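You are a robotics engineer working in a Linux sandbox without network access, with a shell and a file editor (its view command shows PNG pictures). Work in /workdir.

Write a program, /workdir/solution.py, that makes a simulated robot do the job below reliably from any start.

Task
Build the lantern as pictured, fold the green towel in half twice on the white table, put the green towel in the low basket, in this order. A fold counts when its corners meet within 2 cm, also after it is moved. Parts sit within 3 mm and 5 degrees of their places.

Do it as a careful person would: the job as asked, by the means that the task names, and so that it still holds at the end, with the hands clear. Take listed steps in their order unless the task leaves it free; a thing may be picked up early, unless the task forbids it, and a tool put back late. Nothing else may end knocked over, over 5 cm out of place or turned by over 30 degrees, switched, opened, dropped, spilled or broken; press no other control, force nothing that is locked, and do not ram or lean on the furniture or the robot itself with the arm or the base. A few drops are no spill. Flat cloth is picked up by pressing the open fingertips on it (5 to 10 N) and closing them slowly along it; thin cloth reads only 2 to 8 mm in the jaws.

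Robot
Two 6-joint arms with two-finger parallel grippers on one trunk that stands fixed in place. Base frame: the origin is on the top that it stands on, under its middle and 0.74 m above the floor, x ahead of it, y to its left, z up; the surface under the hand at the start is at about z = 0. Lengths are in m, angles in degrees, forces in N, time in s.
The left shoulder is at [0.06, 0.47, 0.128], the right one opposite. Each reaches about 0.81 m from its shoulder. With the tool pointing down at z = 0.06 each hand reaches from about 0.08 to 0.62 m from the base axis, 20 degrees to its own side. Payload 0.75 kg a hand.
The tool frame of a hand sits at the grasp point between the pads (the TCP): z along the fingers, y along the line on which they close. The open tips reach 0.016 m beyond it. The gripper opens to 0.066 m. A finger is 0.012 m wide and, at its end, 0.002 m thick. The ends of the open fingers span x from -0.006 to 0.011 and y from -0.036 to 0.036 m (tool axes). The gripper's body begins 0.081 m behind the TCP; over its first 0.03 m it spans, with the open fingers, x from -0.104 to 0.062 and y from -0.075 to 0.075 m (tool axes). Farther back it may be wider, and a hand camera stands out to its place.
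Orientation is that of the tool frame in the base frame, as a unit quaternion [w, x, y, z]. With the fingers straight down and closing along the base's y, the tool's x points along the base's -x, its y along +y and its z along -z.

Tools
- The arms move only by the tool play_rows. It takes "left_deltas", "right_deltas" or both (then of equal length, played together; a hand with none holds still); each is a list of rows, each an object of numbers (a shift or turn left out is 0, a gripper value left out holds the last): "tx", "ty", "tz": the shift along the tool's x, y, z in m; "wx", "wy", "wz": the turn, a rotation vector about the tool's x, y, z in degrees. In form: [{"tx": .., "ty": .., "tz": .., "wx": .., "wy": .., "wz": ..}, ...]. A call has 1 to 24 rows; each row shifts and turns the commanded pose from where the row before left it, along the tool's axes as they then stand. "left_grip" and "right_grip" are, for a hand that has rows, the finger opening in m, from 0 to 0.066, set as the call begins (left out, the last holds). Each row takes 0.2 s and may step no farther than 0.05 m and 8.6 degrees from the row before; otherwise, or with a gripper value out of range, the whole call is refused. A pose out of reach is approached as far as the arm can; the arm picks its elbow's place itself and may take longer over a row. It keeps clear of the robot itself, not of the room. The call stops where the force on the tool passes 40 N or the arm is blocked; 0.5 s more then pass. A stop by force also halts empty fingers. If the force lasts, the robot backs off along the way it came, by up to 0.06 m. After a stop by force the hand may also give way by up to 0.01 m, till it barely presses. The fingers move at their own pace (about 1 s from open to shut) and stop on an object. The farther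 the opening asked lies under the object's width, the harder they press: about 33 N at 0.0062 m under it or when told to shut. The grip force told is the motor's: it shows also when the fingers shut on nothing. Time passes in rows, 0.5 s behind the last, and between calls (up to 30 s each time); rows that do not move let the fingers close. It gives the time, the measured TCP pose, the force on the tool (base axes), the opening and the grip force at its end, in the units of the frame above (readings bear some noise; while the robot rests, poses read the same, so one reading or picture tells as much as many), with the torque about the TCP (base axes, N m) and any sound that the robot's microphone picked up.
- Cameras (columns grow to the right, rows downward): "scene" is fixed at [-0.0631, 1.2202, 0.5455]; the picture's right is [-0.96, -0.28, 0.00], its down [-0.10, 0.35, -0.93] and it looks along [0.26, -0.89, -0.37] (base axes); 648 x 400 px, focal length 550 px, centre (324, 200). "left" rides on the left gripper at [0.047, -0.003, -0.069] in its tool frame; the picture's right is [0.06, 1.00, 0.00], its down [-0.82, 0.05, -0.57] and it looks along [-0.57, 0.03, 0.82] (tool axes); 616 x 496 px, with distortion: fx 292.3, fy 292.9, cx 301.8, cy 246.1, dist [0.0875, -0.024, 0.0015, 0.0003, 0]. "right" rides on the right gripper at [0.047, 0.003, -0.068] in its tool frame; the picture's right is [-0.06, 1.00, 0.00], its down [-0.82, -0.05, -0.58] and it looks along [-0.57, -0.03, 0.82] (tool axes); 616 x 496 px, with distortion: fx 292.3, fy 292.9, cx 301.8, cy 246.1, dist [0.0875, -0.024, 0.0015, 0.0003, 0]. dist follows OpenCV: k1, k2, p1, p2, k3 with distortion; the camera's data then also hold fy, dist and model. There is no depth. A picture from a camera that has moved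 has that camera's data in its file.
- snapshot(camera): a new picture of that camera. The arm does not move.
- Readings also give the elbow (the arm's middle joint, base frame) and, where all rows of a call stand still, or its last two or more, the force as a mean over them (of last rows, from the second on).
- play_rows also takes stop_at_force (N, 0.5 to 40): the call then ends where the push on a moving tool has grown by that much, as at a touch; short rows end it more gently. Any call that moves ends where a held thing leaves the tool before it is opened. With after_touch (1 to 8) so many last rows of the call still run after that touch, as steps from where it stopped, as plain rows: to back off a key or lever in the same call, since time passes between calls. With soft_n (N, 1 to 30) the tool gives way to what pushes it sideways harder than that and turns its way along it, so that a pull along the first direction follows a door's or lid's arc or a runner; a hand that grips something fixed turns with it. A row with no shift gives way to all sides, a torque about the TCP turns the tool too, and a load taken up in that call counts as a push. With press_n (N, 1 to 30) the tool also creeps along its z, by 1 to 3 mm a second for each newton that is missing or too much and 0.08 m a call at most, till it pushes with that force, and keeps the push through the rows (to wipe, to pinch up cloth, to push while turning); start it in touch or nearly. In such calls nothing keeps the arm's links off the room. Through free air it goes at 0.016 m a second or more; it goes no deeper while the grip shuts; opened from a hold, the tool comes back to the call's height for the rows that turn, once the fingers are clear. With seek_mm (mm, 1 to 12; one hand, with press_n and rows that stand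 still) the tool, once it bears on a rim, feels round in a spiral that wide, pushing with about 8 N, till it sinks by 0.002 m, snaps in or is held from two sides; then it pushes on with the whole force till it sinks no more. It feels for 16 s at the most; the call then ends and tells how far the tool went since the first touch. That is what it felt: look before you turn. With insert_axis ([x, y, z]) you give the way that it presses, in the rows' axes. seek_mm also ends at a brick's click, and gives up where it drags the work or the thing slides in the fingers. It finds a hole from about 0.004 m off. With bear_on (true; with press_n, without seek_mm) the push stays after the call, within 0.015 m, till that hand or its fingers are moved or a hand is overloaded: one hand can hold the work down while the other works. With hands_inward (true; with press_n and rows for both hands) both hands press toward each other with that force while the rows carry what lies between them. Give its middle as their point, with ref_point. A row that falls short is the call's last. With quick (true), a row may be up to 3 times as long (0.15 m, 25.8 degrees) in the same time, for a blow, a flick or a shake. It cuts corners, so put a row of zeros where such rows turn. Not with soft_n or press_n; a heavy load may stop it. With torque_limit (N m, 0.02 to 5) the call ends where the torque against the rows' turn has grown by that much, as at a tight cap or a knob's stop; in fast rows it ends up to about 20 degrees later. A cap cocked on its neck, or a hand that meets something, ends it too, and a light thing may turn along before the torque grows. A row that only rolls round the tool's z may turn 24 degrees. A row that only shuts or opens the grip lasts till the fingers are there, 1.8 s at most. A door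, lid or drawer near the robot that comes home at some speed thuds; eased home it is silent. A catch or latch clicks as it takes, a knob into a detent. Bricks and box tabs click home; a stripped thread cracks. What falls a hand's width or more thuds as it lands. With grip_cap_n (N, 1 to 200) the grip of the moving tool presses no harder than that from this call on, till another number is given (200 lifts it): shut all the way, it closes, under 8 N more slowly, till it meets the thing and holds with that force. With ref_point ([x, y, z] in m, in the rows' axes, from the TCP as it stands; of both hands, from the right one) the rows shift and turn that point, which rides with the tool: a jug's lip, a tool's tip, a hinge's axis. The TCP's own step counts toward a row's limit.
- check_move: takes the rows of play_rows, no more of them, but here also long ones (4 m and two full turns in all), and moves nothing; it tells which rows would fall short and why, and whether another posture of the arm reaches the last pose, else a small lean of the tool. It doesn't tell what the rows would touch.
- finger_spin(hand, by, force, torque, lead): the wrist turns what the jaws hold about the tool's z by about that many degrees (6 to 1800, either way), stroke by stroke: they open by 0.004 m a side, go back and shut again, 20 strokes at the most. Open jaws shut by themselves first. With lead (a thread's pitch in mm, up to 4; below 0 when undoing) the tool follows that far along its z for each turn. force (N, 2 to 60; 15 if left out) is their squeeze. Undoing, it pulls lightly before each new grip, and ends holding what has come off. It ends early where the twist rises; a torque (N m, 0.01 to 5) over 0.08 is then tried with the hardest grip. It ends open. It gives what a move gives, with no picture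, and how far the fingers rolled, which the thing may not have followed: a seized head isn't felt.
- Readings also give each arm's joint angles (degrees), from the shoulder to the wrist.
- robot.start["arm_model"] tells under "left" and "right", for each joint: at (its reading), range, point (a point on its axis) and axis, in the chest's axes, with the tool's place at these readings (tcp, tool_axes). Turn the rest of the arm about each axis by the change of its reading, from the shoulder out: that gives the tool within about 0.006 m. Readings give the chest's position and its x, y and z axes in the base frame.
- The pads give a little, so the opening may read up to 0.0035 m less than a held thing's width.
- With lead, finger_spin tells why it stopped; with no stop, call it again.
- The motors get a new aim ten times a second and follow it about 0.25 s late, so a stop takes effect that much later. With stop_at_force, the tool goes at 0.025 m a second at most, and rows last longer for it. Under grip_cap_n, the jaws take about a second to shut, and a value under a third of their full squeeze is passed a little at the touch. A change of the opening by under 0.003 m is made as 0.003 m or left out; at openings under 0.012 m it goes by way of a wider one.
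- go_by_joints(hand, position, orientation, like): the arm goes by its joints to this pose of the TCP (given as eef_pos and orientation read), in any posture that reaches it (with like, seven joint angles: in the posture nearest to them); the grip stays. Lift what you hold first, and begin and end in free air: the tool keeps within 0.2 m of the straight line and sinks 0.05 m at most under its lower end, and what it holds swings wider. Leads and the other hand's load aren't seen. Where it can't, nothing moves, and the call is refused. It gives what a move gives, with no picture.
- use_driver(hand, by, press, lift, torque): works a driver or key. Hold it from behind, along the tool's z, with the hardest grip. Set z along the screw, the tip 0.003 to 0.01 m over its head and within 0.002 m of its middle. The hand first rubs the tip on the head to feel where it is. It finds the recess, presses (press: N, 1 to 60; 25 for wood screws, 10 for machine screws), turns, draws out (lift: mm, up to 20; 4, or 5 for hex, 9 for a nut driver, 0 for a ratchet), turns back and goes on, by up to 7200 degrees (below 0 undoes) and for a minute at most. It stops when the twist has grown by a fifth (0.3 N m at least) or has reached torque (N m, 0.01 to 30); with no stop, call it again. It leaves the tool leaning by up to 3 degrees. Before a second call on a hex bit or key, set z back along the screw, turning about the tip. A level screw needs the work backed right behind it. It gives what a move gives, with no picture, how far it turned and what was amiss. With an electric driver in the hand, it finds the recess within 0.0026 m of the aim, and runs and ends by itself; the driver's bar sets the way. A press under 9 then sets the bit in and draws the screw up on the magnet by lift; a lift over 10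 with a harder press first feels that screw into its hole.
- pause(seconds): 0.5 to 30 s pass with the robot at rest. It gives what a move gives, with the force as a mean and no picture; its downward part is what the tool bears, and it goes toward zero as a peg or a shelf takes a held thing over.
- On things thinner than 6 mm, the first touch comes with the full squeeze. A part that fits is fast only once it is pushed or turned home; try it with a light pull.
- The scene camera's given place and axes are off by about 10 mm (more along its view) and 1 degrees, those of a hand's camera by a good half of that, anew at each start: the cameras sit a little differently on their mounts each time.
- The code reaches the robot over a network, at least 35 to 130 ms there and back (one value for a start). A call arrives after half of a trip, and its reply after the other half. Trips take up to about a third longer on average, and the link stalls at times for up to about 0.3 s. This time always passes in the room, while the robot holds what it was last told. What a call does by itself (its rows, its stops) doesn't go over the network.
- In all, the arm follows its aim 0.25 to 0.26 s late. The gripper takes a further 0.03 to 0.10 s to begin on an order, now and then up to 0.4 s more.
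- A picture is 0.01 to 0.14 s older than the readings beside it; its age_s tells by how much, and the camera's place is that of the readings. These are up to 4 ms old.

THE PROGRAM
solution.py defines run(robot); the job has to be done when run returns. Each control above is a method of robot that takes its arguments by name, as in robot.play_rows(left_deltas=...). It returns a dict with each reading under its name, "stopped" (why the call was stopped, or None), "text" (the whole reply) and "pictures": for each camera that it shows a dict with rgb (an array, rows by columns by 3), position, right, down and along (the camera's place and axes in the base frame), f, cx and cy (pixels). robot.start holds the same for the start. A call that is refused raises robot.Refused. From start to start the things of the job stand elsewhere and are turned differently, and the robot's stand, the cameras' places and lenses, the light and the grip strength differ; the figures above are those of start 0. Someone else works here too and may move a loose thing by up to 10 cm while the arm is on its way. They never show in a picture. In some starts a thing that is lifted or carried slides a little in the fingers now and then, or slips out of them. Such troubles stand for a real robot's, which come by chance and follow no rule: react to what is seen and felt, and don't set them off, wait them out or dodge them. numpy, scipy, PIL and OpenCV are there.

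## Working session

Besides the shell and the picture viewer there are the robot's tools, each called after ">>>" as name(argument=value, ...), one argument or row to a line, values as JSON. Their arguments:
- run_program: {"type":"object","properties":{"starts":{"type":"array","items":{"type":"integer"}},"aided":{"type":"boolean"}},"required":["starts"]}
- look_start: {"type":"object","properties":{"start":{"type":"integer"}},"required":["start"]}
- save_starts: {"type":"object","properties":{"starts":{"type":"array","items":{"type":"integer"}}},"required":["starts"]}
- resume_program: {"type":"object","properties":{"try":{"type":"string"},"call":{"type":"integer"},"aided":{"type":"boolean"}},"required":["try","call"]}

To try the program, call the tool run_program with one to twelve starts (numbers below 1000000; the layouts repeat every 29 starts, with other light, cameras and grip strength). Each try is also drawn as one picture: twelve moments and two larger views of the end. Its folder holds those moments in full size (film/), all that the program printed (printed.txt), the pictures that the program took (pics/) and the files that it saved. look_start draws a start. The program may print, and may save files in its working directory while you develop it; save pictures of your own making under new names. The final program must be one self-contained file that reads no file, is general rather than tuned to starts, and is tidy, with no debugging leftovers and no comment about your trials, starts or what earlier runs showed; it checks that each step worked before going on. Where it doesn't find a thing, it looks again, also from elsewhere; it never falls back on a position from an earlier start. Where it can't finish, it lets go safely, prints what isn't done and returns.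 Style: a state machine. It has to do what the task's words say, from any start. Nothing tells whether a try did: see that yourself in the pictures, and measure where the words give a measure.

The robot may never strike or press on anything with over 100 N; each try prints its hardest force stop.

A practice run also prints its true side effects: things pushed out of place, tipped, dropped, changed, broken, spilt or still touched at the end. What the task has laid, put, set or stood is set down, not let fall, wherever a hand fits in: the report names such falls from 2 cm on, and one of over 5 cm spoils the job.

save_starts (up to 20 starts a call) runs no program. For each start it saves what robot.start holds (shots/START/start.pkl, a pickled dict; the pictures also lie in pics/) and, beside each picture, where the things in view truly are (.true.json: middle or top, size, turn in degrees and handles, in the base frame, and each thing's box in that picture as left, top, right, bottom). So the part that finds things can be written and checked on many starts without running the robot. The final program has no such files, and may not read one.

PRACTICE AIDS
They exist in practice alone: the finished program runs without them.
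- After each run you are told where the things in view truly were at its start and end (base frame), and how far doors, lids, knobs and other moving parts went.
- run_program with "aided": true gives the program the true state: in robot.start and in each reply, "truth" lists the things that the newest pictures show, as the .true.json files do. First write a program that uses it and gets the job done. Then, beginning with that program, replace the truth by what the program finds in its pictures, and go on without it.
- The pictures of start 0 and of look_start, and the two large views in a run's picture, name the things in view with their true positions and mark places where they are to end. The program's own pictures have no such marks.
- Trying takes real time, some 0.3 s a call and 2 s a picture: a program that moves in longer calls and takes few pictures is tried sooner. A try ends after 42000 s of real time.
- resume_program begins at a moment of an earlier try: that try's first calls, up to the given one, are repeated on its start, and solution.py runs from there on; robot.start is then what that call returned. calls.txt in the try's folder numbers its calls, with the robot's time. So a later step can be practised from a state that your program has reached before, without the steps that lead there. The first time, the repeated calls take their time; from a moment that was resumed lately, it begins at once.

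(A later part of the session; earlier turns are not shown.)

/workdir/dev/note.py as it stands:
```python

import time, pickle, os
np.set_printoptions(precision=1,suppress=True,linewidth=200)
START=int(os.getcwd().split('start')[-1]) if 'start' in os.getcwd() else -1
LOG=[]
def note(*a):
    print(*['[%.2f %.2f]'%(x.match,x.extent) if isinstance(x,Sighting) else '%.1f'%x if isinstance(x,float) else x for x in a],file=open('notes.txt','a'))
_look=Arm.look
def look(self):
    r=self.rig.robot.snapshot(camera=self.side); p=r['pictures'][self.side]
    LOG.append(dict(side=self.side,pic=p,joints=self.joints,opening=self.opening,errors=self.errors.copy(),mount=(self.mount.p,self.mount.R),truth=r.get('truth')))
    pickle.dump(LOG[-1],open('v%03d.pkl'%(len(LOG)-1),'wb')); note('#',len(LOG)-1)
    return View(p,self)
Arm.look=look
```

>>> resume_program(
  try="023_start13",
  call=124,
)

```text
start 13: the program ran to its end; ended at 260 s after 34 calls; force stops 0; side effects: lantern band is still touched; picture: runs/025_start13/film.png
truly, at the start (base frame, m): lantern foot middle [0.314, 0.181, 0.015], turned -98.0 degrees; lantern cup middle [0.3, 0.396, 0.007], turned 127.0 degrees; lantern tealight middle [0.38, 0.299, 0.009], turned 3.0 degrees; lantern glass middle [0.47, 0.228, 0.035], turned -88.0 degrees; lantern band middle [0.474, 0.323, 0.008], turned -30.0 degrees; lantern crown middle [0.202, 0.253, 0.013], turned -41.0 degrees; green towel middle [0.387, -0.113, 0.004], its own corners [[0.254, -0.347, 0.003], [0.395, -0.222, 0.008], [0.505, 0.129, 0.003], [0.418, -0.054, 0.008]], 81% lying open; white table top [0.35, -0.1, 0.0], turned -90.0 degrees; low basket top [0.399, -0.453, 0.004], turned -90.0 degrees; leaflet middle [0.648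, -0.105, 0.133], turned -93.0 degrees; low basket middle [0.399, -0.453, 0.034], turned -90.0 degrees; laundry powder box middle [0.7, 0.25, 0.118], turned -90.0 degrees
truly, at the end (base frame, m): lantern foot middle [0.406, 0.429, 0.015], turned -56.0 degrees; lantern glass middle [0.407, 0.43, 0.059], turned -63.0 degrees; lantern band middle [0.349, 0.265, 0.068], turned -43.0 degrees; lantern crown middle [0.202, 0.253, 0.013], turned -41.0 degrees; green towel middle [0.387, -0.113, 0.004], its own corners [[0.254, -0.347, 0.003], [0.395, -0.222, 0.008], [0.505, 0.129, 0.003], [0.418, -0.054, 0.008]], 81% lying open; white table top [0.35, -0.1, 0.0], turned -90.0 degrees; low basket top [0.399, -0.453, 0.004], turned -90.0 degrees; low basket middle [0.399, -0.453, 0.034], turned -90.0 degrees; laundry powder box middle [0.7, 0.25, 0.118], turned -90.0 degrees; parts bin middle [0.65, 0.46, 0.063], turned -90.0 degrees; parts bin middle [0.395, -0.66, 0.063], turned -90.0 degrees
0 6 10 [65.3 65.3 65.3 65.3] (array([-14.4,   0.1,  19.8]), 0.9)
    release [65.3 65.3 65.3 65.3 65.3]
0 6 10 [65.5 65.5 65.5 65.5] (array([-15. ,   0.3,  20.2]), 1.0)
    release [65.5 65.5 65.5 65.5 65.3]
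lost
```

```bash
cd /workdir && ls && cat mk.sh && wc -l src/* dev/* && cat src/10_geometry.py src/20_camera.py
```

```text
dev
mk.sh
out
pics
runs
shots
solution.py
src
start0
#!/bin/bash
# usage: mk.sh [python lines]  builds the practice solution.py from src/*, the practice hooks and the given lines
cd /workdir; (cat src/*.py dev/note.py dev/hooks.py; for x in "$@"; do if [ -f "$x" ]; then cat "$x"; else echo "$x"; fi; done) > solution.py; python3 -c "import ast;ast.parse(open('/workdir/solution.py').read())" && wc -l solution.py
   101 src/10_geometry.py
   157 src/20_camera.py
   236 src/30_arm.py
   266 src/40_parts.py
   312 src/50_lantern.py
    67 src/90_job.py
    45 dev/base0.py
    39 dev/cal1.py
    56 dev/cal2.py
    41 dev/cal3.py
    22 dev/cal4.py
    52 dev/cal5.py
    13 dev/cal6.py
    84 dev/cloth_lib.py
    27 dev/common.py
     9 dev/data.py
    29 dev/exp_band.py
    25 dev/exp_cloth1.py
    25 dev/exp_cloth2.py
    42 dev/exp_cloth3.py
    21 dev/exp_cloth4.py
    15 dev/exp_cloth5.py
    15 dev/exp_cloth6.py
    16 dev/exp_cloth7.py
    14 dev/exp_cloth8.py
    36 dev/exp_fine.py
    19 dev/exp_fric.py
    18 dev/exp_l1.py
    18 dev/exp_step.py
    32 dev/hooks.py
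    27 dev/kin0.py
    20 dev/lib.py
    18 dev/montage.py
     2 dev/n.sh
    14 dev/note.py
     5 dev/show.py
    23 dev/t_p2.py
    23 dev/t_parts.py
    20 dev/t_rims.py
     8 dev/truth.py
    11 dev/v.py
    92 dev/vis0.py
  2115 total
"""Builds the candle lantern, folds the green towel twice and lays it in the low basket.

Both arms read their own place a few degrees wrong, so each one first calibrates itself
from what its hand camera sees. A state machine (class Job) then does the steps in order
and checks each of them by eye or by touch before it goes on.
"""
import cv2
import numpy as np
from scipy.optimize import least_squares
from scipy.spatial.transform import Rotation

MM = 0.001
UP = np.array([0.0, 0.0, 1.0])


class Trouble(Exception):
    """A step has not worked; the state machine decides what follows."""


# ---------------------------------------------------------------- geometry

def unit(v):
    return v / np.maximum(np.linalg.norm(v, axis=-1, keepdims=True), 1e-12)


def length(v):
    return float(np.linalg.norm(v))


def at_height(xy, z):
    return np.array([xy[0], xy[1], z])


def heading(v):
    return float(np.degrees(np.arctan2(v[1], v[0])))


def direction(degrees):
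    return np.array([np.cos(np.radians(degrees)), np.sin(np.radians(degrees)), 0.0])


def wrapped(degrees):
    return (degrees + 180) % 360 - 180


def about_y(degrees):
    c, s = np.cos(np.radians(degrees)), np.sin(np.radians(degrees))
    return np.array([[c, 0, s], [0, 1, 0], [-s, 0, c]])


def about_z(degrees):
    c, s = np.cos(np.radians(degrees)), np.sin(np.radians(degrees))
    return np.array([[c, -s, 0], [s, c, 0], [0, 0, 1]])


def turned(vector):
    """Rotation matrix of a rotation vector in degrees."""
    return cv2.Rodrigues(np.radians(np.asarray(vector, float)))[0]


def turn_of(R):
    """Rotation vector in degrees of a rotation matrix."""
    return np.degrees(Rotation.from_matrix(R).as_rotvec())


def hand_axes(yaw, lean=0.0):
    """Fingers down, the camera looking toward `yaw`, the tips leaning that way by `lean`."""
    return about_z(yaw) @ about_y(180 - lean)


class Pose:
    def __init__(self, p=(0, 0, 0), R=None):
        self.p = np.array(p, float)
        self.R = np.eye(3) if R is None else R

    @staticmethod
    def of(vector):
        """From a shift in mm and a rotation vector in degrees."""
        return Pose(np.asarray(vector[:3]) * MM, turned(vector[3:]))

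    def __mul__(self, other):
        return Pose(self.p + self.R @ other.p, self.R @ other.R)

    def inverse(self):
        return Pose(-self.p @ self.R, self.R.T)

    def outward(self, points):
        return points @ self.R.T + self.p

    def inward(self, points):
        return (points - self.p) @ self.R

    def shifted(self, shift):
        return Pose(self.p + shift, self.R)

    def toward(self, other, share):
        return Pose(self.p + (other.p - self.p) * share, self.R @ turned(turn_of(self.R.T @ other.R) * share))

    def tilt(self):
        return float(np.degrees(np.arccos(np.clip(self.R[2, 2], -1, 1))))


# ---------------------------------------------------------------- pictures

def sample(image, pixels):
    pixels = np.asarray(pixels, np.float32)
    if pixels.ndim == 2:
        return sample(image, pixels[:, None])[:, 0]
    return cv2.remap(image, pixels[..., 0], pixels[..., 1], cv2.INTER_LINEAR, borderMode=cv2.BORDER_REPLICATE)


def blurred(image, sigma):
    return cv2.GaussianBlur(image, (0, 0), sigma)


def disc(radius):
    return cv2.getStructuringElement(cv2.MORPH_ELLIPSE, (2 * radius + 1, 2 * radius + 1))


def find_steps(image, pixels, normals, mix, reach):
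    """The clearest rise of a mix of colours along each normal: its place, and its slope against the darker side."""
    steps = np.arange(-reach - 2.5, reach + 2.51, 0.5)
    profile = (sample(image, pixels[:, None] + normals[:, None] * steps[:, None]) * mix[..., None, :]).sum(2)
    rise = profile[:, 5:-3] - profile[:, 3:-5]
    before, peak, after = rise[:, :-2], rise[:, 1:-1], rise[:, 2:]
    darker = np.minimum(np.abs(profile[:, :-10]), np.abs(profile[:, 10:]))
    contrast = peak / (darker + 0.02) * ((peak >= before) & (peak >= after))
    offset = steps[5:-5] + 0.25 * (before - after) / np.minimum(before - 2 * peak + after, -1e-9)
    best = np.arange(len(pixels)), contrast.argmax(1)
    return pixels + normals * np.clip(offset[best], -reach, reach)[:, None], contrast[best]


# Outline of a finger as its camera sees it (mm, tool frame, y from the pad outward):
# the far edge, the end and the near edge.
FINGER_EDGES = np.array([[[-20.56, 4.87, -33.32], [-1.90, -0.36, 16.0]],
                         [[-1.48, -0.14, 16.0], [6.24, -0.10, 16.0]],
                         [[7.20, 4.14, 13.89], [16.44, 20.54, -28.34]]])


def finger_points(points, side, opening):
    return (np.asarray(points) * MM + [0, opening / 2, 0]) * [1, side, 1]


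class View:
    """A picture of a hand camera, with the readings that tell where it was taken from."""

    def __init__(self, picture, arm):
        self.arm, self.joints, self.opening = arm, arm.joints, arm.opening
        self.focal = np.array([picture["f"], picture["fy"]])
        self.centre = np.array([picture["cx"], picture["cy"]]) - 0.5
        self.lens = np.array(picture["dist"], float)
        self.light = blurred((picture["rgb"].astype(np.float32) / 255) ** 2.2, 0.7)
        self.height, self.width = self.light.shape[:2]
        bright = self.light[self.light[..., 1] >= np.percentile(self.light[..., 1], 85)]
        self.light /= np.median(bright, axis=0)
        self.place()

    def place(self):
        """Takes the camera's pose and the fingers' outline from the arm's present calibration."""
        self.tool = self.arm.true_pose(self.joints)
        self.camera = self.tool * self.arm.mount
        far, end, near = FINGER_EDGES
        outline = np.array([far[0] + (far[0] - far[1]) * 0.6, far[1], near[0] + [-1, -4.5, 3], near[1],
                            near[1] + [4, 15, -6], near[1] + [4, 70, -6], [-20, 70, -50]])
        outline = np.vstack([np.linspace(a, b, 8) for a, b in zip(outline, np.roll(outline, -1, 0))])
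        fingers = np.zeros((self.height, self.width), np.uint8)
        for side in (1, -1):
            points = self.arm.mount.inward(finger_points(outline, side, self.opening))
            cv2.fillPoly(fingers, [np.int32(self.pixels(points))], 1)
        self.clear = 1 - cv2.dilate(fingers, disc(5)).astype(np.float32)
        self.clear[:3] = self.clear[-3:] = self.clear[:, :3] = self.clear[:, -3:] = 0

    def pixels(self, points):
        """Pixels of points in the camera's frame."""
        depth = np.maximum(points[..., 2], 1e-3)
        x, y = np.clip(points[..., 0] / depth, -4, 4), np.clip(points[..., 1] / depth, -4, 4)
        k1, k2, p1, p2, k3 = self.lens
        r2 = np.minimum(x * x + y * y, 2.2)
        gain = 1 + r2 * (k1 + r2 * (k2 + r2 * k3))
        bent = [x * gain + 2 * p1 * x * y + p2 * (r2 + 2 * x * x), y * gain + p1 * (r2 + 2 * y * y) + 2 * p2 * x * y]
        return np.stack(bent, -1) * self.focal + self.centre

    def project(self, points):
        return self.pixels(self.camera.inward(points))

    def shows(self, pixels):
        return sample(self.clear, pixels) > 0.99

    def from_above(self, chart, z=0.0):
        """The picture laid on the level z as a chart, and where that is valid."""
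        pixels = self.project(chart.points(z))
        return sample(self.light, pixels), self.shows(pixels)


class Chart:
    """A grid on the table; rows run along x, columns along y."""

    def __init__(self, low, high, step):
        self.low, self.step = np.array(low[:2], float), step
        self.shape = tuple(np.ceil((np.array(high[:2]) - self.low) / step).astype(int))

    def points(self, z=0.0):
        xy = self.place(np.moveaxis(np.indices(self.shape), 0, -1))
        return np.dstack([xy, np.full(self.shape, z)])

    def place(self, cells):
        return self.low + np.asarray(cells) * self.step

    def cell(self, points):
        return (np.asarray(points)[..., :2] - self.low) / self.step

    def lookup(self, image, points):
        return sample(image.astype(np.float32), self.cell(points)[..., ::-1])


def find_mount(views, nominal):
    """Where the camera sits on the hand, from the outline of the open fingers."""
    view = views[0]
    image = np.mean([v.light for v in views], axis=0)

    def outline(start):
        shares = [np.linspace(start, 0.94, 24), np.linspace(0.25, 0.75, 6), np.linspace(0.06, 1 - start, 24)]
        points = np.vstack([a + (b - a) * s[:, None] for (a, b), s in zip(FINGER_EDGES, shares)])
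        ahead = points + np.vstack([np.tile(unit(b - a), (len(s), 1)) for (a, b), s in zip(FINGER_EDGES, shares)])
        both = [np.vstack([finger_points(p, side, view.opening) for side in (1, -1)]) for p in (points, ahead)]
        return both[0], both[1], np.repeat([1, -1], len(points))[:, None]

    def mount(error):
        return Pose(nominal.p + error[:3] * MM, turned(error[3:]) @ nominal.R)

    def drawn(error, points, ahead, sides):
        pixels = view.pixels(mount(error).inward(points))
        along = unit(view.pixels(mount(error).inward(ahead)) - pixels)
        return pixels, along[:, ::-1] * [1, -1] * sides

    shifts = np.mgrid[-22:23:2, -16:17:2, -22:23:2].reshape(3, -1).T
    tips = outline(0.45)
    normals = drawn(np.zeros(6), *tips)[1]
    pixels = view.pixels(nominal.inward(tips[0][None] - shifts[:, None] * MM))
    bright = blurred(np.clip(image[..., 1] / 0.25, 0, 1), 2.5)
    score = (sample(bright, pixels + 5 * normals) - sample(bright, pixels - 5 * normals)).mean(1)
    error = np.r_[shifts[score.argmax()], 0.0, 0.0, 0.0]
    for start, reach in ((0.45, 9), (0.25, 6), (0.06, 4), (0.06, 2)):
        edges = outline(start)
        pixels, normals = drawn(error, *edges)
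        found, contrast = find_steps(image, pixels, normals, np.full(3, 1 / 3), reach)
        good = (contrast > 0.4) & (found > 3).all(1) & (found < [view.width - 4, view.height - 4]).all(1)

        def misfit(e):
            gaps = ((drawn(e, *edges)[0] - found) * normals).sum(1)
            return np.r_[gaps[good] / 0.6, e[:3] / 8, e[3:] / 0.7]

        fit = least_squares(misfit, error, loss="cauchy")
        error = fit.x
    if (np.abs(fit.fun[:-6]) < 1).sum() < 55:
        raise Trouble("the fingers do not stand out in the pictures")
    return mount(error)
```

```bash
cd /workdir && cat src/30_arm.py src/90_job.py dev/note.py dev/hooks.py
```

```text
# ---------------------------------------------------------------- arms

UPPER_ARM, FOREARM, HAND = np.array([0.05955, 0.0, 0.3]), 0.3, 0.1998
JOINT_LIMITS = np.array([[-172, -100, 22, -100, 12, -170], [172, 67, 174, 100, 122, 170]])
FRICTION = np.array([0.17, 0.17, 0.4, 0.2, 0.22, 0.15])    # how far each joint trails its command, degrees
SHOULDER_FRICTION, SHOULDER_SAG = 1.1, 2.45                # more of it, and sag, for each metre of reach
STILL = dict.fromkeys(("tx", "ty", "tz", "wx", "wy", "wz"), 0.0)
OPEN = 0.066
TIPS = np.array([0.0025, 0.0, 0.016])                      # between the fingertips, tool frame


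def tips_at(point, R):
    return Pose(point - R @ TIPS, R)


class Arm:
    """One arm: its kinematics, its calibration and its moves. Poses are true poses unless named otherwise."""

    def __init__(self, rig, side):
        self.rig, self.side = rig, side
        start = rig.robot.start
        self.shoulder = np.add(start["arm_model"][side]["point"][1], start["chest position"])
        self.errors = np.zeros(12)         # joint offsets; shift and turn of the hand on the wrist (mm, degrees)
        self.read(start)
        picture = start["pictures"][side]
        axes = Rotation.from_matrix(np.c_[picture["right"], picture["down"], picture["along"]]).as_matrix()
        self.mount = self.read_pose.inverse() * Pose(picture["position"], axes)
        self.restart()

    def read(self, reply):
        w, x, y, z = reply[self.side + "_orientation"]
        self.read_pose = Pose(reply[self.side + "_eef_pos"], Rotation.from_quat([x, y, z, w]).as_matrix())
        self.joints = self.solve(self.read_pose, stretch=True)
        self.opening = reply[self.side + "_gripper_width"]
        self.force = np.array(reply[self.side + "_ft_force"])

    def chain(self, joints):
        upper = about_z(joints[0]) @ about_y(joints[1])
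        fore = upper @ about_y(joints[2])
        R = fore @ about_z(joints[3]) @ about_y(joints[4]) @ about_z(joints[5])
        return Pose(self.shoulder + upper @ UPPER_ARM + fore[:, 2] * FOREARM + R[:, 2] * HAND, R)

    def solve(self, pose, stretch=False):
        """Joint angles, elbow up, for a pose as the arm reads it; None beyond its reach."""
        wrist = pose.p - pose.R[:, 2] * HAND - self.shoulder
        upper, skew = length(UPPER_ARM), np.arctan2(UPPER_ARM[0], UPPER_ARM[2])
        cosine = (wrist @ wrist - upper ** 2 - FOREARM ** 2) / (2 * upper * FOREARM)
        if abs(cosine) > 1 and not stretch:
            return None
        bend = np.arccos(np.clip(cosine, -1, 1))
        lift = (np.arctan2(length(wrist[:2]), wrist[2]) - skew
                - np.arctan2(FOREARM * np.sin(bend), upper + FOREARM * np.cos(bend)))
        waist, lift, elbow = heading(wrist), np.degrees(lift), np.degrees(bend + skew)
        M = (about_z(waist) @ about_y(lift + elbow)).T @ pose.R
        return np.array([waist, lift, elbow, heading(M[:, 2]), np.degrees(np.arccos(np.clip(M[2, 2], -1, 1))),
                         heading([-M[2, 0], M[2, 1]])])

    def true_pose(self, joints, errors=None):
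        errors = self.errors if errors is None else errors
        return self.chain(joints + errors[:6]) * Pose.of(errors[6:])

    def joints_for(self, pose):
        """The readings at which the hand truly has this pose; None where it cannot."""
        joints = self.solve(pose * Pose.of(self.errors[6:]).inverse())
        if joints is None:
            return None
        joints = joints - self.errors[:6]
        return joints if (JOINT_LIMITS[0] < joints).all() and (joints < JOINT_LIMITS[1]).all() else None

    def reaches(self, *poses):
        return all(self.joints_for(pose) is not None for pose in poses)

    @property
    def pose(self):
        return self.true_pose(self.joints)

    @property
    def tips(self):
        return self.pose.outward(TIPS)

    @property
    def target(self):
        return self.true_pose(self.aim)

    def bearing(self, point):
        return heading(np.asarray(point)[:2] - self.shoulder[:2])

    def needs(self, pose):
        joints = self.joints_for(pose)
        if joints is None:
            raise Trouble(f"the {self.side} hand cannot reach {pose.p.round(3)}")
        return joints

    def swing(self, pose, pace=1.0, start=None):
        """Joint angles, row by row, of an arc about the shoulder to this pose."""
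        start, goal = self.aim if start is None else start, self.needs(pose)
        first, last = (self.chain(np.r_[0, q[1:]]).p - self.shoulder for q in (start, goal))
        travel = length(last - first) + np.radians(abs(goal[0] - start[0])) * max(first[0], last[0])
        turn = np.abs(goal - start)
        spin = abs(goal[0] - start[0] - goal[5] + start[5]) + turn[3] + abs((goal - start)[[1, 2, 4]].sum())
        count = int(max(travel / 0.04, spin / 7.5, turn.max() / 12) / pace) + 1
        path = []
        for share in np.linspace(0, 1, count + 1)[1:-1]:
            joints = start + (goal - start) * share
            place = self.shoulder + about_z(joints[0]) @ (first + (last - first) * share)
            path.append(self.solve(Pose(place, self.chain(joints).R), stretch=True))
        return path + [goal]

    def line(self, *poses, step=0.02, start=None):
        """Joint angles, row by row, of straight lines through these poses."""
        start, path = start or self.target, []
        for pose in poses:
            count = int(max(length(pose.p - start.p) / step, length(turn_of(start.R.T @ pose.R)) / 7.5)) + 1
            path += [self.needs(start.toward(pose, (i + 1) / count)) for i in range(count)]
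            start = pose
        return path

    def rows_to(self, joints):
        """Rows to these joint angles; the command leads each joint by its friction."""
        reach = length((self.chain(joints).p - self.shoulder)[:2])
        friction = FRICTION + np.eye(6)[1] * SHOULDER_FRICTION * reach
        self.lead = np.clip(self.lead + 8 * (joints - self.aim), -friction, friction)
        self.aim = joints
        start, goal = self.command, self.chain(joints + self.lead - np.eye(6)[1] * SHOULDER_SAG * (reach - 0.24))
        whole = start.inverse() * goal
        count = int(max(length(whole.p) / 0.049, length(turn_of(whole.R)) / 8.5)) + 1
        rows = []
        for i in range(count):
            pose = start.toward(goal, (i + 1) / count)
            step = self.command.inverse() * pose
            shift, turn = step.p.round(4), turn_of(step.R).round(2)       # as finely as the robot takes them
            rows.append(dict(zip(STILL, map(float, np.r_[shift, turn]))))
            self.command = self.command * Pose(shift, turned(turn))
        return rows

    def restart(self):
        """After a stop the robot's command starts afresh from where the hand is."""
        self.command, self.aim, self.lead, self.trust = self.read_pose, self.joints, np.zeros(6), 1.0

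    def follow_press(self):
        """A call with a set push moves the command along the fingers, to somewhat beyond the touch."""
        along = self.read_pose.R[:, 2]
        self.command = self.command.shifted(along * ((self.read_pose.p - self.chain(self.aim).p) @ along + 0.01))
        self.aim, self.trust = self.joints, 1.0

    def learn(self):
        """A hand that has come to rest off its aim in free air tells where the command really is."""
        aim = self.chain(self.aim)
        self.command = aim.toward(self.read_pose, self.trust) * aim.inverse() * self.command
        self.trust = max(0.5, self.trust * 0.7)

    def play(self, path, grip=None, **options):
        return self.rig.play({self: path}, {self: grip}, **options)

    def go(self, pose, grip=None, pace=1.0):
        return self.play(self.swing(pose, pace), grip)

    def move(self, *poses, step=0.02, **options):
        return self.play(self.line(*poses, step=step), **options)

    def hold_still(self, rows, grip=None, **options):
        return self.play([None] * rows, grip, free=False, **options)

    def rise(self, height):
        """Rows that bring the fingertips straight up to this height, drawing in where the reach ends."""
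        start = self.target
        lift = height - start.outward(TIPS)[2]
        if lift < 0.005:
            return []
        for inward in np.arange(0, 0.2, 0.01):
            pose = start.shifted(UP * lift - direction(self.bearing(start.p)) * inward)
            if self.reaches(pose):
                return self.line(pose, step=0.03)
        return []

    def travel(self, pose, height, grip=None):
        """Goes to a pose with the fingertips at least this high on the way."""
        above = pose.shifted(UP * max(0.0, height - pose.outward(TIPS)[2]))
        path = self.rise(height)
        path += self.swing(above, start=path[-1] if path else None)
        if above.p[2] > pose.p[2]:
            path += self.line(pose, step=0.025, start=above)
        return self.play(path, grip)

    def ease_down(self, pose, drop):
        """Rows that come straight down onto a pose; each joint ends from the same side every time."""
        top, start = pose.shifted(UP * drop), self.target
        path = self.line(start.shifted(UP * max(0.0, top.p[2] - start.p[2])), top, step=0.008)
        side = np.where(self.needs(pose) - path[-1] < -0.02, -1, 1)
        return path + [path[-1] - side * [0.3, 0, 0, 0.5, 0, 0], path[-1], path[-1]] + self.line(pose, step=0.002, start=top)

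    def look(self):
        return View(self.rig.robot.snapshot(camera=self.side)["pictures"][self.side], self)

    def viewpoint(self, place, spot, twist=0.0):
        """The hand at `place` with `spot` in the part of the picture that the fingers leave free."""
        sight = spot - place - UP * 0.06
        lean = np.degrees(np.arctan2(length(sight[:2]) + 0.04, -sight[2])) - 24
        return Pose(place, turned(unit(sight) * twist) @ hand_axes(heading(sight), lean))


class Rig:
    """Both arms and the calls that move them."""

    def __init__(self, robot):
        self.robot = robot
        self.left, self.right = Arm(self, "left"), Arm(self, "right")

    def play(self, paths, grips, free=True, **options):
        """Plays paths of joint angles together; None is a row that stands still."""
        todo = {arm: list(path) for arm, path in paths.items()}
        while any(todo.values()):
            rows = {arm: [] for arm in todo}
            while any(todo.values()) and max(map(len, rows.values())) < 21:
                for arm, path in todo.items():
                    joints = path.pop(0) if path else None
                    rows[arm] += [STILL] if joints is None else arm.rows_to(joints)
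                for some in rows.values():
                    some += [STILL] * (max(map(len, rows.values())) - len(some))
            call = {arm.side + "_deltas": some for arm, some in rows.items()}
            call.update({arm.side + "_grip": float(np.clip(grip, 0, OPEN)) for arm, grip in grips.items() if grip is not None})
            reply = self.robot.play_rows(**call, **options)
            self.left.read(reply)
            self.right.read(reply)
            cut_short = reply["stopped"] or any("out of reach" in key for key in reply)
            for arm in todo:
                if cut_short:
                    arm.restart()
                elif "press_n" in options:
                    arm.follow_press()
                elif free and not any(todo.values()):
                    arm.learn()
            if cut_short:
                break
        return reply


# ---------------------------------------------------------------- the job

class Job:
    """The state machine. Each state does one step and names the next; trouble leads to its fallback state."""

    FALLBACK = {"survey": "survey", "place_foot": "free_hand", "pick_part": "free_hand", "fit_part": "free_hand",
                "free_hand": "free_hand"}
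    PATIENCE = 8                           # setbacks allowed for one part or one fold

    def __init__(self, robot):
        self.rig = Rig(robot)
        self.lantern = Lantern(self.rig)
        self.state, self.setbacks = "survey", 0
        self.parts = list(PARTS)           # still to be put in place

    def step(self):
        try:
            self.state = getattr(self, self.state)()
        except (Trouble, self.rig.robot.Refused) as trouble:
            print(f"{self.state}: {trouble}")
            self.setbacks += 1
            self.state = self.FALLBACK[self.state] if self.setbacks <= self.PATIENCE else None

    def park(self, arm, bearing, reach=0.24):
        arm.travel(Pose(at_height(arm.shoulder + direction(bearing) * reach, 0.24), hand_axes(bearing)), 0.2, OPEN)

    def survey(self):
        self.park(self.rig.right, 40)
        self.lantern.survey()
        self.park(self.rig.left, 0)
        self.lantern.calibrate_other_arm(self.rig.right)
        self.park(self.rig.right, 40)
        return "place_foot"

    def next_part(self):
        self.parts.pop(0)
        self.setbacks = 0
        return "pick_part" if self.parts else None

    def place_foot(self):
        site = self.lantern.site()
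        if length(site - self.lantern.places[FOOT]) > 0.01:
            self.lantern.pick(FOOT)
            self.lantern.set_down(FOOT, site)
        return self.next_part()

    def pick_part(self):
        self.lantern.pick(self.parts[0])
        return "fit_part"

    def fit_part(self):
        self.lantern.fit(self.parts[0])
        return self.next_part()

    def free_hand(self):
        arm = self.rig.left
        arm.hold_still(5, grip=OPEN)
        arm.play(arm.rise(CLEAR_HEIGHT))
        return "place_foot" if self.parts[0] is FOOT else "pick_part"


def run(robot):
    job = Job(robot)
    while job.state:
        job.step()

import time, pickle, os
np.set_printoptions(precision=1,suppress=True,linewidth=200)
START=int(os.getcwd().split('start')[-1]) if 'start' in os.getcwd() else -1
LOG=[]
def note(*a):
    print(*['[%.2f %.2f]'%(x.match,x.extent) if isinstance(x,Sighting) else '%.1f'%x if isinstance(x,float) else x for x in a],file=open('notes.txt','a'))
_look=Arm.look
def look(self):
    r=self.rig.robot.snapshot(camera=self.side); p=r['pictures'][self.side]
    LOG.append(dict(side=self.side,pic=p,joints=self.joints,opening=self.opening,errors=self.errors.copy(),mount=(self.mount.p,self.mount.R),truth=r.get('truth')))
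    pickle.dump(LOG[-1],open('v%03d.pkl'%(len(LOG)-1),'wb')); note('#',len(LOG)-1)
    return View(p,self)
Arm.look=look

import io
class Counted:
    def __init__(s,r,n): s.r=r; s.n=n; s.start=r.start; s.Refused=r.Refused
    def __getattr__(s,k):
        f=getattr(s.r,k)
        def g(**kw):
            s.n+=1; out=f(**kw)
            if out.get('stopped'): note('STOPPED',s.n,out['stopped'])
            return out
        return g
class Pick(pickle.Pickler):
    def persistent_id(s,o):
        if isinstance(o,Counted): return ('robot',)
        if isinstance(o,Shape): return ('shape',o.name)
        if isinstance(o,View): return ('none',)
        if isinstance(o,type) and globals().get(o.__name__) is o: return ('class',o.__name__)
class Unpick(pickle.Unpickler):
    def persistent_load(s,p):
        return {'robot':lambda:s.robot,'shape':lambda:globals()[p[1].upper()],'none':lambda:None,'class':lambda:globals()[p[1]]}[p[0]]()
RESUME=None; UNTIL=None; PATCH=lambda job:None
def run(robot):
    if RESUME:
        import glob
        u=Unpick(open(glob.glob('/workdir/runs/%s*/ck%03d.pkl'%RESUME)[0],'rb')); u.robot=robot=Counted(robot,RESUME[1]); job=u.load()
    else:
        robot=Counted(robot,0); job=Job(robot)
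    PATCH(job); t0=time.time()
    while job.state and job.state!=UNTIL:
        Pick(open('ck%03d.pkl'%robot.n,'wb')).dump(job); note('==',job.state,'call',robot.n,'real',int(time.time()-t0))
        job.step()
    Pick(open('ck%03d.pkl'%robot.n,'wb')).dump(job); note('== end',job.state,'call',robot.n,'real',int(time.time()-t0))
```

```bash
cd /workdir && cat src/40_parts.py
```

```text
# ---------------------------------------------------------------- finding the lantern's parts

class Shape:
    """A part as a solid of revolution. Walls and rims are (radius, height) in mm; a negative radius faces inward."""

    def __init__(self, name, colour, outer, rims, inner=((0, 0),), glossy=False):
        self.name, self.colour, self.rims, self.glossy = name, np.array(colour), np.array(rims) * MM, glossy
        outer, inner = np.array(outer) * MM, np.array(inner) * MM
        self.radius, self.height = outer.max(0)
        self.levels = np.unique(np.r_[np.arange(0, self.height, MM), outer[:, 1], inner[:, 1]])
        self.outer, self.inner = (np.interp(self.levels, wall[:, 1], wall[:, 0]) for wall in (outer, inner))

    def met_at(self, eye, points):
        """How far along the way from the eye to each point the solid is first met; infinite where it is not."""
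        rays = points - eye
        share = (self.levels - eye[2]) / rays[:, 2:]
        radius = np.hypot(eye[0] + rays[:, :1] * share, eye[1] + rays[:, 1:2] * share)
        return np.where((self.inner <= radius) & (radius <= self.outer) & (share > 0), share, np.inf).min(1)

    def silhouette(self, eye):
        """Points on the outline as seen from the eye, with the directions along it and away from the solid."""
        spokes = np.array([direction(angle) for angle in range(0, 360, 4)])
        points = [spokes * abs(radius) + UP * height for radius, height in self.rims]
        away = [spokes * np.sign(radius) for radius, _ in self.rims]
        along = [np.cross(UP, spokes)] * len(self.rims)
        if self.height > 2 * self.radius and length(eye[:2]) > self.radius:
            heights = np.arange(0.003, self.height - 0.002, 0.0025)[:, None]
            for side in (1, -1):
                spoke = direction(heading(eye) + side * np.degrees(np.arccos(self.radius / length(eye[:2]))))
                points.append(spoke * self.radius + UP * heights)
                away.append(spoke + 0 * heights)
                along.append(UP + 0 * heights)
        points, along, away = map(np.vstack, (points, along, away))
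        free = np.isinf(self.met_at(eye, points + away * 0.0002)) | (self is TEALIGHT)
        return points[free], along[free], away[free]


TABLE_COLOUR, BROWN = np.array([0.85, 0.85, 0.85]), (0.08, 0.04, 0.02)
FOOT = Shape("foot", BROWN, [(44, 0), (44, 5.5), (30, 14), (30, 17), (37, 21), (37, 24), (27.6, 24.1), (27.6, 30)],
             [(44, 0), (44, 5.5), (37, 24), (27.6, 30)], [(0, 24), (23.2, 24.1)])
CUP = Shape("cup", (1.0, 0.55, 0.06), [(22.5, 0), (22.5, 14)], [(22.5, 0), (22.5, 14)], [(0, 4), (19.7, 4.1)],
            glossy=True)
TEALIGHT = Shape("tealight", (1.2, 1.1, 1.0), [(18.4, 0), (18.4, 16.6)], [(18.4, 16.6)])
GLASS = Shape("glass", (0.32, 0.12, 0.06), [(31, 0), (31, 70)], [(31, 0), (31, 70)], glossy=True)
BAND = Shape("band", BROWN, [(35, 0), (35, 16)], [(35, 0), (35, 16), (-31.7, 0), (-31.7, 16)], [(31.7, 0)])
CROWN = Shape("crown", BROWN, [(27.3, 0), (27.3, 5.9), (32, 6), (32, 16.6), (21.5, 25)],
              [(27.3, 0), (32, 6), (32, 16.6), (21.5, 25)], [(13, 0)])
PARTS = (FOOT, CUP, TEALIGHT, GLASS, BAND, CROWN)


class Outline:
    """The edges that a part should show in a view, and the colour in which each stands out from what is behind it."""

    def __init__(self, view, shape, pose, others):
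        points, along, away = shape.silhouette(pose.inward(view.camera.p))
        behind, nearest = np.tile(TABLE_COLOUR, (len(points), 1)), np.full(len(points), np.inf)
        for other, place in others.items():
            met = other.met_at(place.inward(view.camera.p), place.inward(pose.outward(points + away * MM)))
            behind[met < nearest], nearest = other.colour, np.minimum(met, nearest)
        step = (behind - shape.colour) / (np.minimum(behind, shape.colour) + 0.06)
        strongest = np.eye(3)[np.abs(step).argmax(1)]
        pixels, ahead, beside = (view.project(pose.outward(points + 0.0001 * shift)) for shift in (0, along, away))
        normals = unit(ahead - pixels)[:, ::-1] * [1, -1]
        normals *= np.sign(((beside - pixels) * normals).sum(1, keepdims=True))
        keep = (nearest > 1) & (np.abs(step).max(1) > 0.3)
        self.whole = len(points)
        self.points, self.pixels, self.normals = points[keep], pixels[keep], normals[keep]
        self.mix, self.strength = (strongest * np.sign(step))[keep], np.abs(step).max(1)[keep]


class Sighting:
    """A part's outline fitted to a picture."""

    def __init__(self, view, shape, pose, match, extent):
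        self.view, self.shape, self.pose = view, shape, pose
        self.match = match                 # share of the visible outline that lies on edges
        self.extent = extent               # share of the whole outline that does
        self.in_camera = view.camera.inverse() * pose


def search_near(view, shape, guess, others, slack):
    """The guess shifted to where the outline matches the picture best."""
    outline = Outline(view, shape, guess, others)
    every = slice(None, None, len(outline.points) // 45 + 1)
    normals, mix = outline.normals[every], outline.mix[every]
    sight = guess.p - view.camera.p
    pixel = length(sight) / view.focal[0]
    across = unit(np.cross(sight, view.camera.R[:, 1]))
    aside = np.linspace(-slack, slack, min(2 * int(slack / pixel / 2.5) + 3, 41))
    deeper = np.linspace(-1.5 * slack, 1.5 * slack, 2 * int(slack / pixel * shape.radius / length(sight) / 2) + 3)
    grid = np.stack(np.meshgrid(aside, aside, deeper), -1).reshape(-1, 3)
    shifts = grid @ np.array([across, np.cross(across, unit(sight)), unit(sight)])
    pixels = view.project(guess.outward(outline.points[every]) + shifts[:, None])
    reach = max(2.5, 0.8 * (aside[1] - aside[0]) / pixel)
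    outside, inside = ((sample(view.light, pixels + side * reach * normals) * mix).sum(2) for side in (1, -1))
    step = np.log((np.abs(outside) + 0.04) / (np.abs(inside) + 0.04)) * mix.sum(1) / np.log1p(outline.strength[every])
    shown = view.shows(pixels)
    return guess.shifted(shifts[((np.clip(step, -0.7, 0.7) * shown).sum(1) / (shown.sum(1) + 6)).argmax()])


def sight(view, shape, guess, others=None, slack=0.0, lean=0.3, least=0.6):
    """Fits a part near a guessed pose that may be off by `slack` and tilted by `lean`; None if it is not there."""
    others = others or {}
    middle = view.camera.inward(guess.p)
    if middle[2] < 0.5 * length(middle) or len(Outline(view, shape, guess, others).points) < 14:
        return None
    start = pose = search_near(view, shape, guess, others, slack) if slack else guess
    prior, change = np.array([1 / 6, 1 / 6, 1 / 6, 1 / lean, 1 / lean]), np.zeros(5)

    def placed(change):
        return start * Pose.of(np.r_[change, 0])

    for reach in (6, 4, 2, 2):
        outline = Outline(view, shape, pose, others)
        if len(outline.points) < 14:
            return None
        found, contrast = find_steps(view.light, outline.pixels, outline.normals, outline.mix, reach)
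        shown = view.shows(outline.pixels) & view.shows(found)
        good = shown & (contrast > (0.008 if shape.glossy else 0.04) * outline.strength)

        def gaps(change):
            return ((view.project(placed(change).outward(outline.points)) - found) * outline.normals).sum(1)

        misfit = gaps(change)
        slopes = np.stack([(gaps(change + 0.01 * axis) - misfit) / 0.01 for axis in np.eye(5)], 1)
        step = np.zeros(5)
        for scale in (reach, reach / 2, reach / 3, reach / 4):
            weights = good / (1 + ((misfit + slopes @ step) / scale) ** 2)
            step = -np.linalg.solve(slopes.T * weights @ slopes + np.diag(prior ** 2),
                                    slopes.T @ (weights * misfit) + prior ** 2 * change)
        change = change + step
        pose = placed(change)
    hits = (good & (np.abs(gaps(change)) < 0.6 + 0.0003 * view.focal[0] / middle[2])).sum()
    if hits < 14 or hits < least * shown.sum():
        return None
    return Sighting(view, shape, pose, hits / shown.sum(), hits / outline.whole)


def is_warm(light):
    return light[..., 0] > 1.6 * light[..., 2] + 0.004


def colour_fits(sighting):
    """Whether the picture has the part's colour where the fitted part is, and not where it is open."""
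    view, shape, pose = sighting.view, sighting.shape, sighting.pose
    points = np.array([direction(angle) * share * shape.radius + UP * shape.height * 0.8
                       for share in np.linspace(0.1, 0.95, 12) for angle in range(0, 360, 20)])
    pixels = view.project(pose.outward(points))
    shown = view.shows(pixels)
    solid = np.isfinite(shape.met_at(pose.inward(view.camera.p), points))[shown]
    light = sample(view.light, pixels)[shown]
    if solid.sum() < 12:
        return False
    red, green, blue = np.median(light[solid], axis=0)
    if shape is TEALIGHT:
        return red > 0.6 and 0.55 * red < blue < red and np.std(light[:, 1]) < 0.12 * green
    if np.mean(is_warm(light) == solid) < 0.8:
        return False
    if shape is CUP:
        return green > 0.15 and green > 3 * blue and red < 2.4 * green
    if shape is GLASS:
        return red > 0.13 and red > 2.3 * green
    return green < 0.13


def spot_parts(view, shapes, slack):
    """Sightings of these parts, standing anywhere on the table in the view."""
    chart = Chart(view.camera.p - 0.6, view.camera.p + 0.6, 0.003)
    image, valid = view.from_above(chart, 0.015)
    red, blue = image[..., 0], image[..., 2]
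    warm = cv2.morphologyEx(np.uint8(is_warm(image) & valid), cv2.MORPH_CLOSE, disc(2))
    bright = blurred(red, 1.5)
    pale = np.uint8((bright > 1.08 * cv2.morphologyEx(bright, cv2.MORPH_OPEN, disc(11)) + 0.03) & (blue > 0.4) & valid)
    sightings = []
    for mask, kinds in ((warm, set(shapes) - {TEALIGHT}), (cv2.erode(pale, disc(3)), set(shapes) & {TEALIGHT})):
        for contour in cv2.findContours(mask, cv2.RETR_EXTERNAL, cv2.CHAIN_APPROX_NONE)[0]:
            (column, row), radius = cv2.minEnclosingCircle(contour)
            ray = at_height(chart.place([row, column]), 0.015) - view.camera.p
            found = []
            for shape in kinds:
                if (0.2 if shape is TEALIGHT else 0.6) < radius * chart.step / shape.radius < (3.2 if shape is GLASS else 1.8):
                    middle = view.camera.p + ray * (shape.height / 2 - view.camera.p[2]) / ray[2]
                    found.append(sight(view, shape, Pose(at_height(middle, 0)), slack=0.015 + 0.2 * slack, least=0.72))
            found = [s for s in found if s and s.extent > 0.45 and abs(s.pose.p[2]) < slack and colour_fits(s)]
            if found:
                sightings.append(max(found, key=lambda s: s.match + 0.2 * s.extent))
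    return sightings


def agreed(sightings, within):
    """Of the sightings of each part, those that agree best on where it stands."""
    kept = []
    for shape in PARTS:
        own = [s for s in sightings if s.shape is shape]
        groups = [[s for s in own if length(s.pose.p - middle.pose.p) < within] for middle in own]
        kept += max(groups, key=lambda group: sum(s.match * s.extent for s in group), default=[])
    return kept


def calibrate(arms, sightings, known):
    """Fits the arms' errors so that all sightings of a part meet on the table; gives the parts' places."""
    shapes = [shape for shape in PARTS if shape not in known and any(s.shape is shape for s in sightings)]
    views = list({id(s.view): s.view for s in sightings}.values())
    spread = np.tile([3, 3, 3, 3, 3, 3, 2, 2, 2, 0.3, 0.3, 0.3], len(arms))
    middles = np.array([s.in_camera.outward(UP * s.shape.height / 2) for s in sightings])
    ranges = np.linalg.norm(middles, axis=1)
    radii = np.array([s.shape.radius * s.view.focal[0] for s in sightings]) / ranges
    weights = np.array([min(1.0, s.extent + 0.1) ** 2 for s in sightings])[:, None]

    def unpack(values):
        errors = dict(zip(arms, values[:len(spread)].reshape(-1, 12)))
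        places = values[len(spread):-1].reshape(-1, 2) * MM
        return errors, {**known, **{shape: at_height(xy, 0) for shape, xy in zip(shapes, places)}}

    def misfit(values):
        errors, places = unpack(values)
        cameras = {id(v): v.arm.true_pose(v.joints, errors[v.arm]) * v.arm.mount for v in views}
        expected = np.array([cameras[id(s.view)].inward(places[s.shape] + UP * s.shape.height / 2) for s in sightings])
        aside = (unit(expected) - unit(middles)) / 0.003
        size = (np.log(np.linalg.norm(expected, axis=1) / ranges) * radii - values[-1]) / 0.4
        return np.r_[(np.c_[aside, size] * weights).ravel(), values[:len(spread)] / spread, values[-1] / 0.3]

    start = [np.median([s.pose.p[:2] for s in sightings if s.shape is shape], axis=0) / MM for shape in shapes]
    values = np.concatenate([arm.errors for arm in arms] + start + [[0.0]])
    for loss, scale in (("soft_l1", 3.0), ("cauchy", 2.0)):
        fit = least_squares(misfit, values, loss=loss, f_scale=scale, max_nfev=25)
        values = fit.x
    errors, places = unpack(values)
    for arm in arms:
        arm.errors = errors[arm]
    return places


def is_green(light):
    return (light[..., 1] > 1.22 * light[..., 0]) & (light[..., 1] > 1.08 * light[..., 2]) & (light[..., 1] > 0.04)


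class Ground:
    """A map of the table round the parts: where it is bare, and where other things stand."""

    def __init__(self, views, parts, shoulder):
        self.chart = chart = Chart((-0.1, -0.2), (0.8, 0.85), 0.005)
        points = chart.points()
        seen, bare, green = np.zeros((3, *chart.shape))
        for view in views:
            covered = np.zeros((view.height, view.width), np.uint8)
            for shape, place in parts.items():
                hull = [place + direction(angle) * (shape.radius + 0.012) + UP * height
                        for angle in range(0, 360, 20) for height in (0, shape.height)]
                if view.camera.inward(place)[2] > 0.1:
                    cv2.fillConvexPoly(covered, cv2.convexHull(np.int32(view.project(np.array(hull)))), 1)
            pixels = view.project(points)
            light = sample(view.light, pixels)
            valid = view.shows(pixels) & (sample(covered, pixels) == 0) & (np.linalg.norm(points - view.camera.p, axis=2) < 0.62)
            seen += valid
            bare += valid & (light.min(2) > 0.3) & (light.min(2) > 0.75 * light.max(2))
            green += valid & is_green(light)
        towel = cv2.morphologyEx(np.uint8(green > 0.5 * seen), cv2.MORPH_OPEN, disc(2))
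        self.towel_side = points[towel > 0, 1].max(initial=chart.low[1])
        taken = (bare + green < 0.7 * seen) & (cv2.dilate(towel, disc(3)) == 0)
        base = np.linalg.norm(points[..., :2] - shoulder[:2], axis=2) < 0.14
        taken = cv2.morphologyEx(np.uint8(taken & ~base), cv2.MORPH_OPEN, np.ones((2, 2)))
        self.room = (cv2.distanceTransform(1 - taken, cv2.DIST_L2, 5) - cv2.distanceTransform(taken, cv2.DIST_L2, 5)) * chart.step
        self.bare_room = cv2.distanceTransform(np.uint8((seen > 0) & (taken == 0) & ~base), cv2.DIST_L2, 5) * chart.step
```

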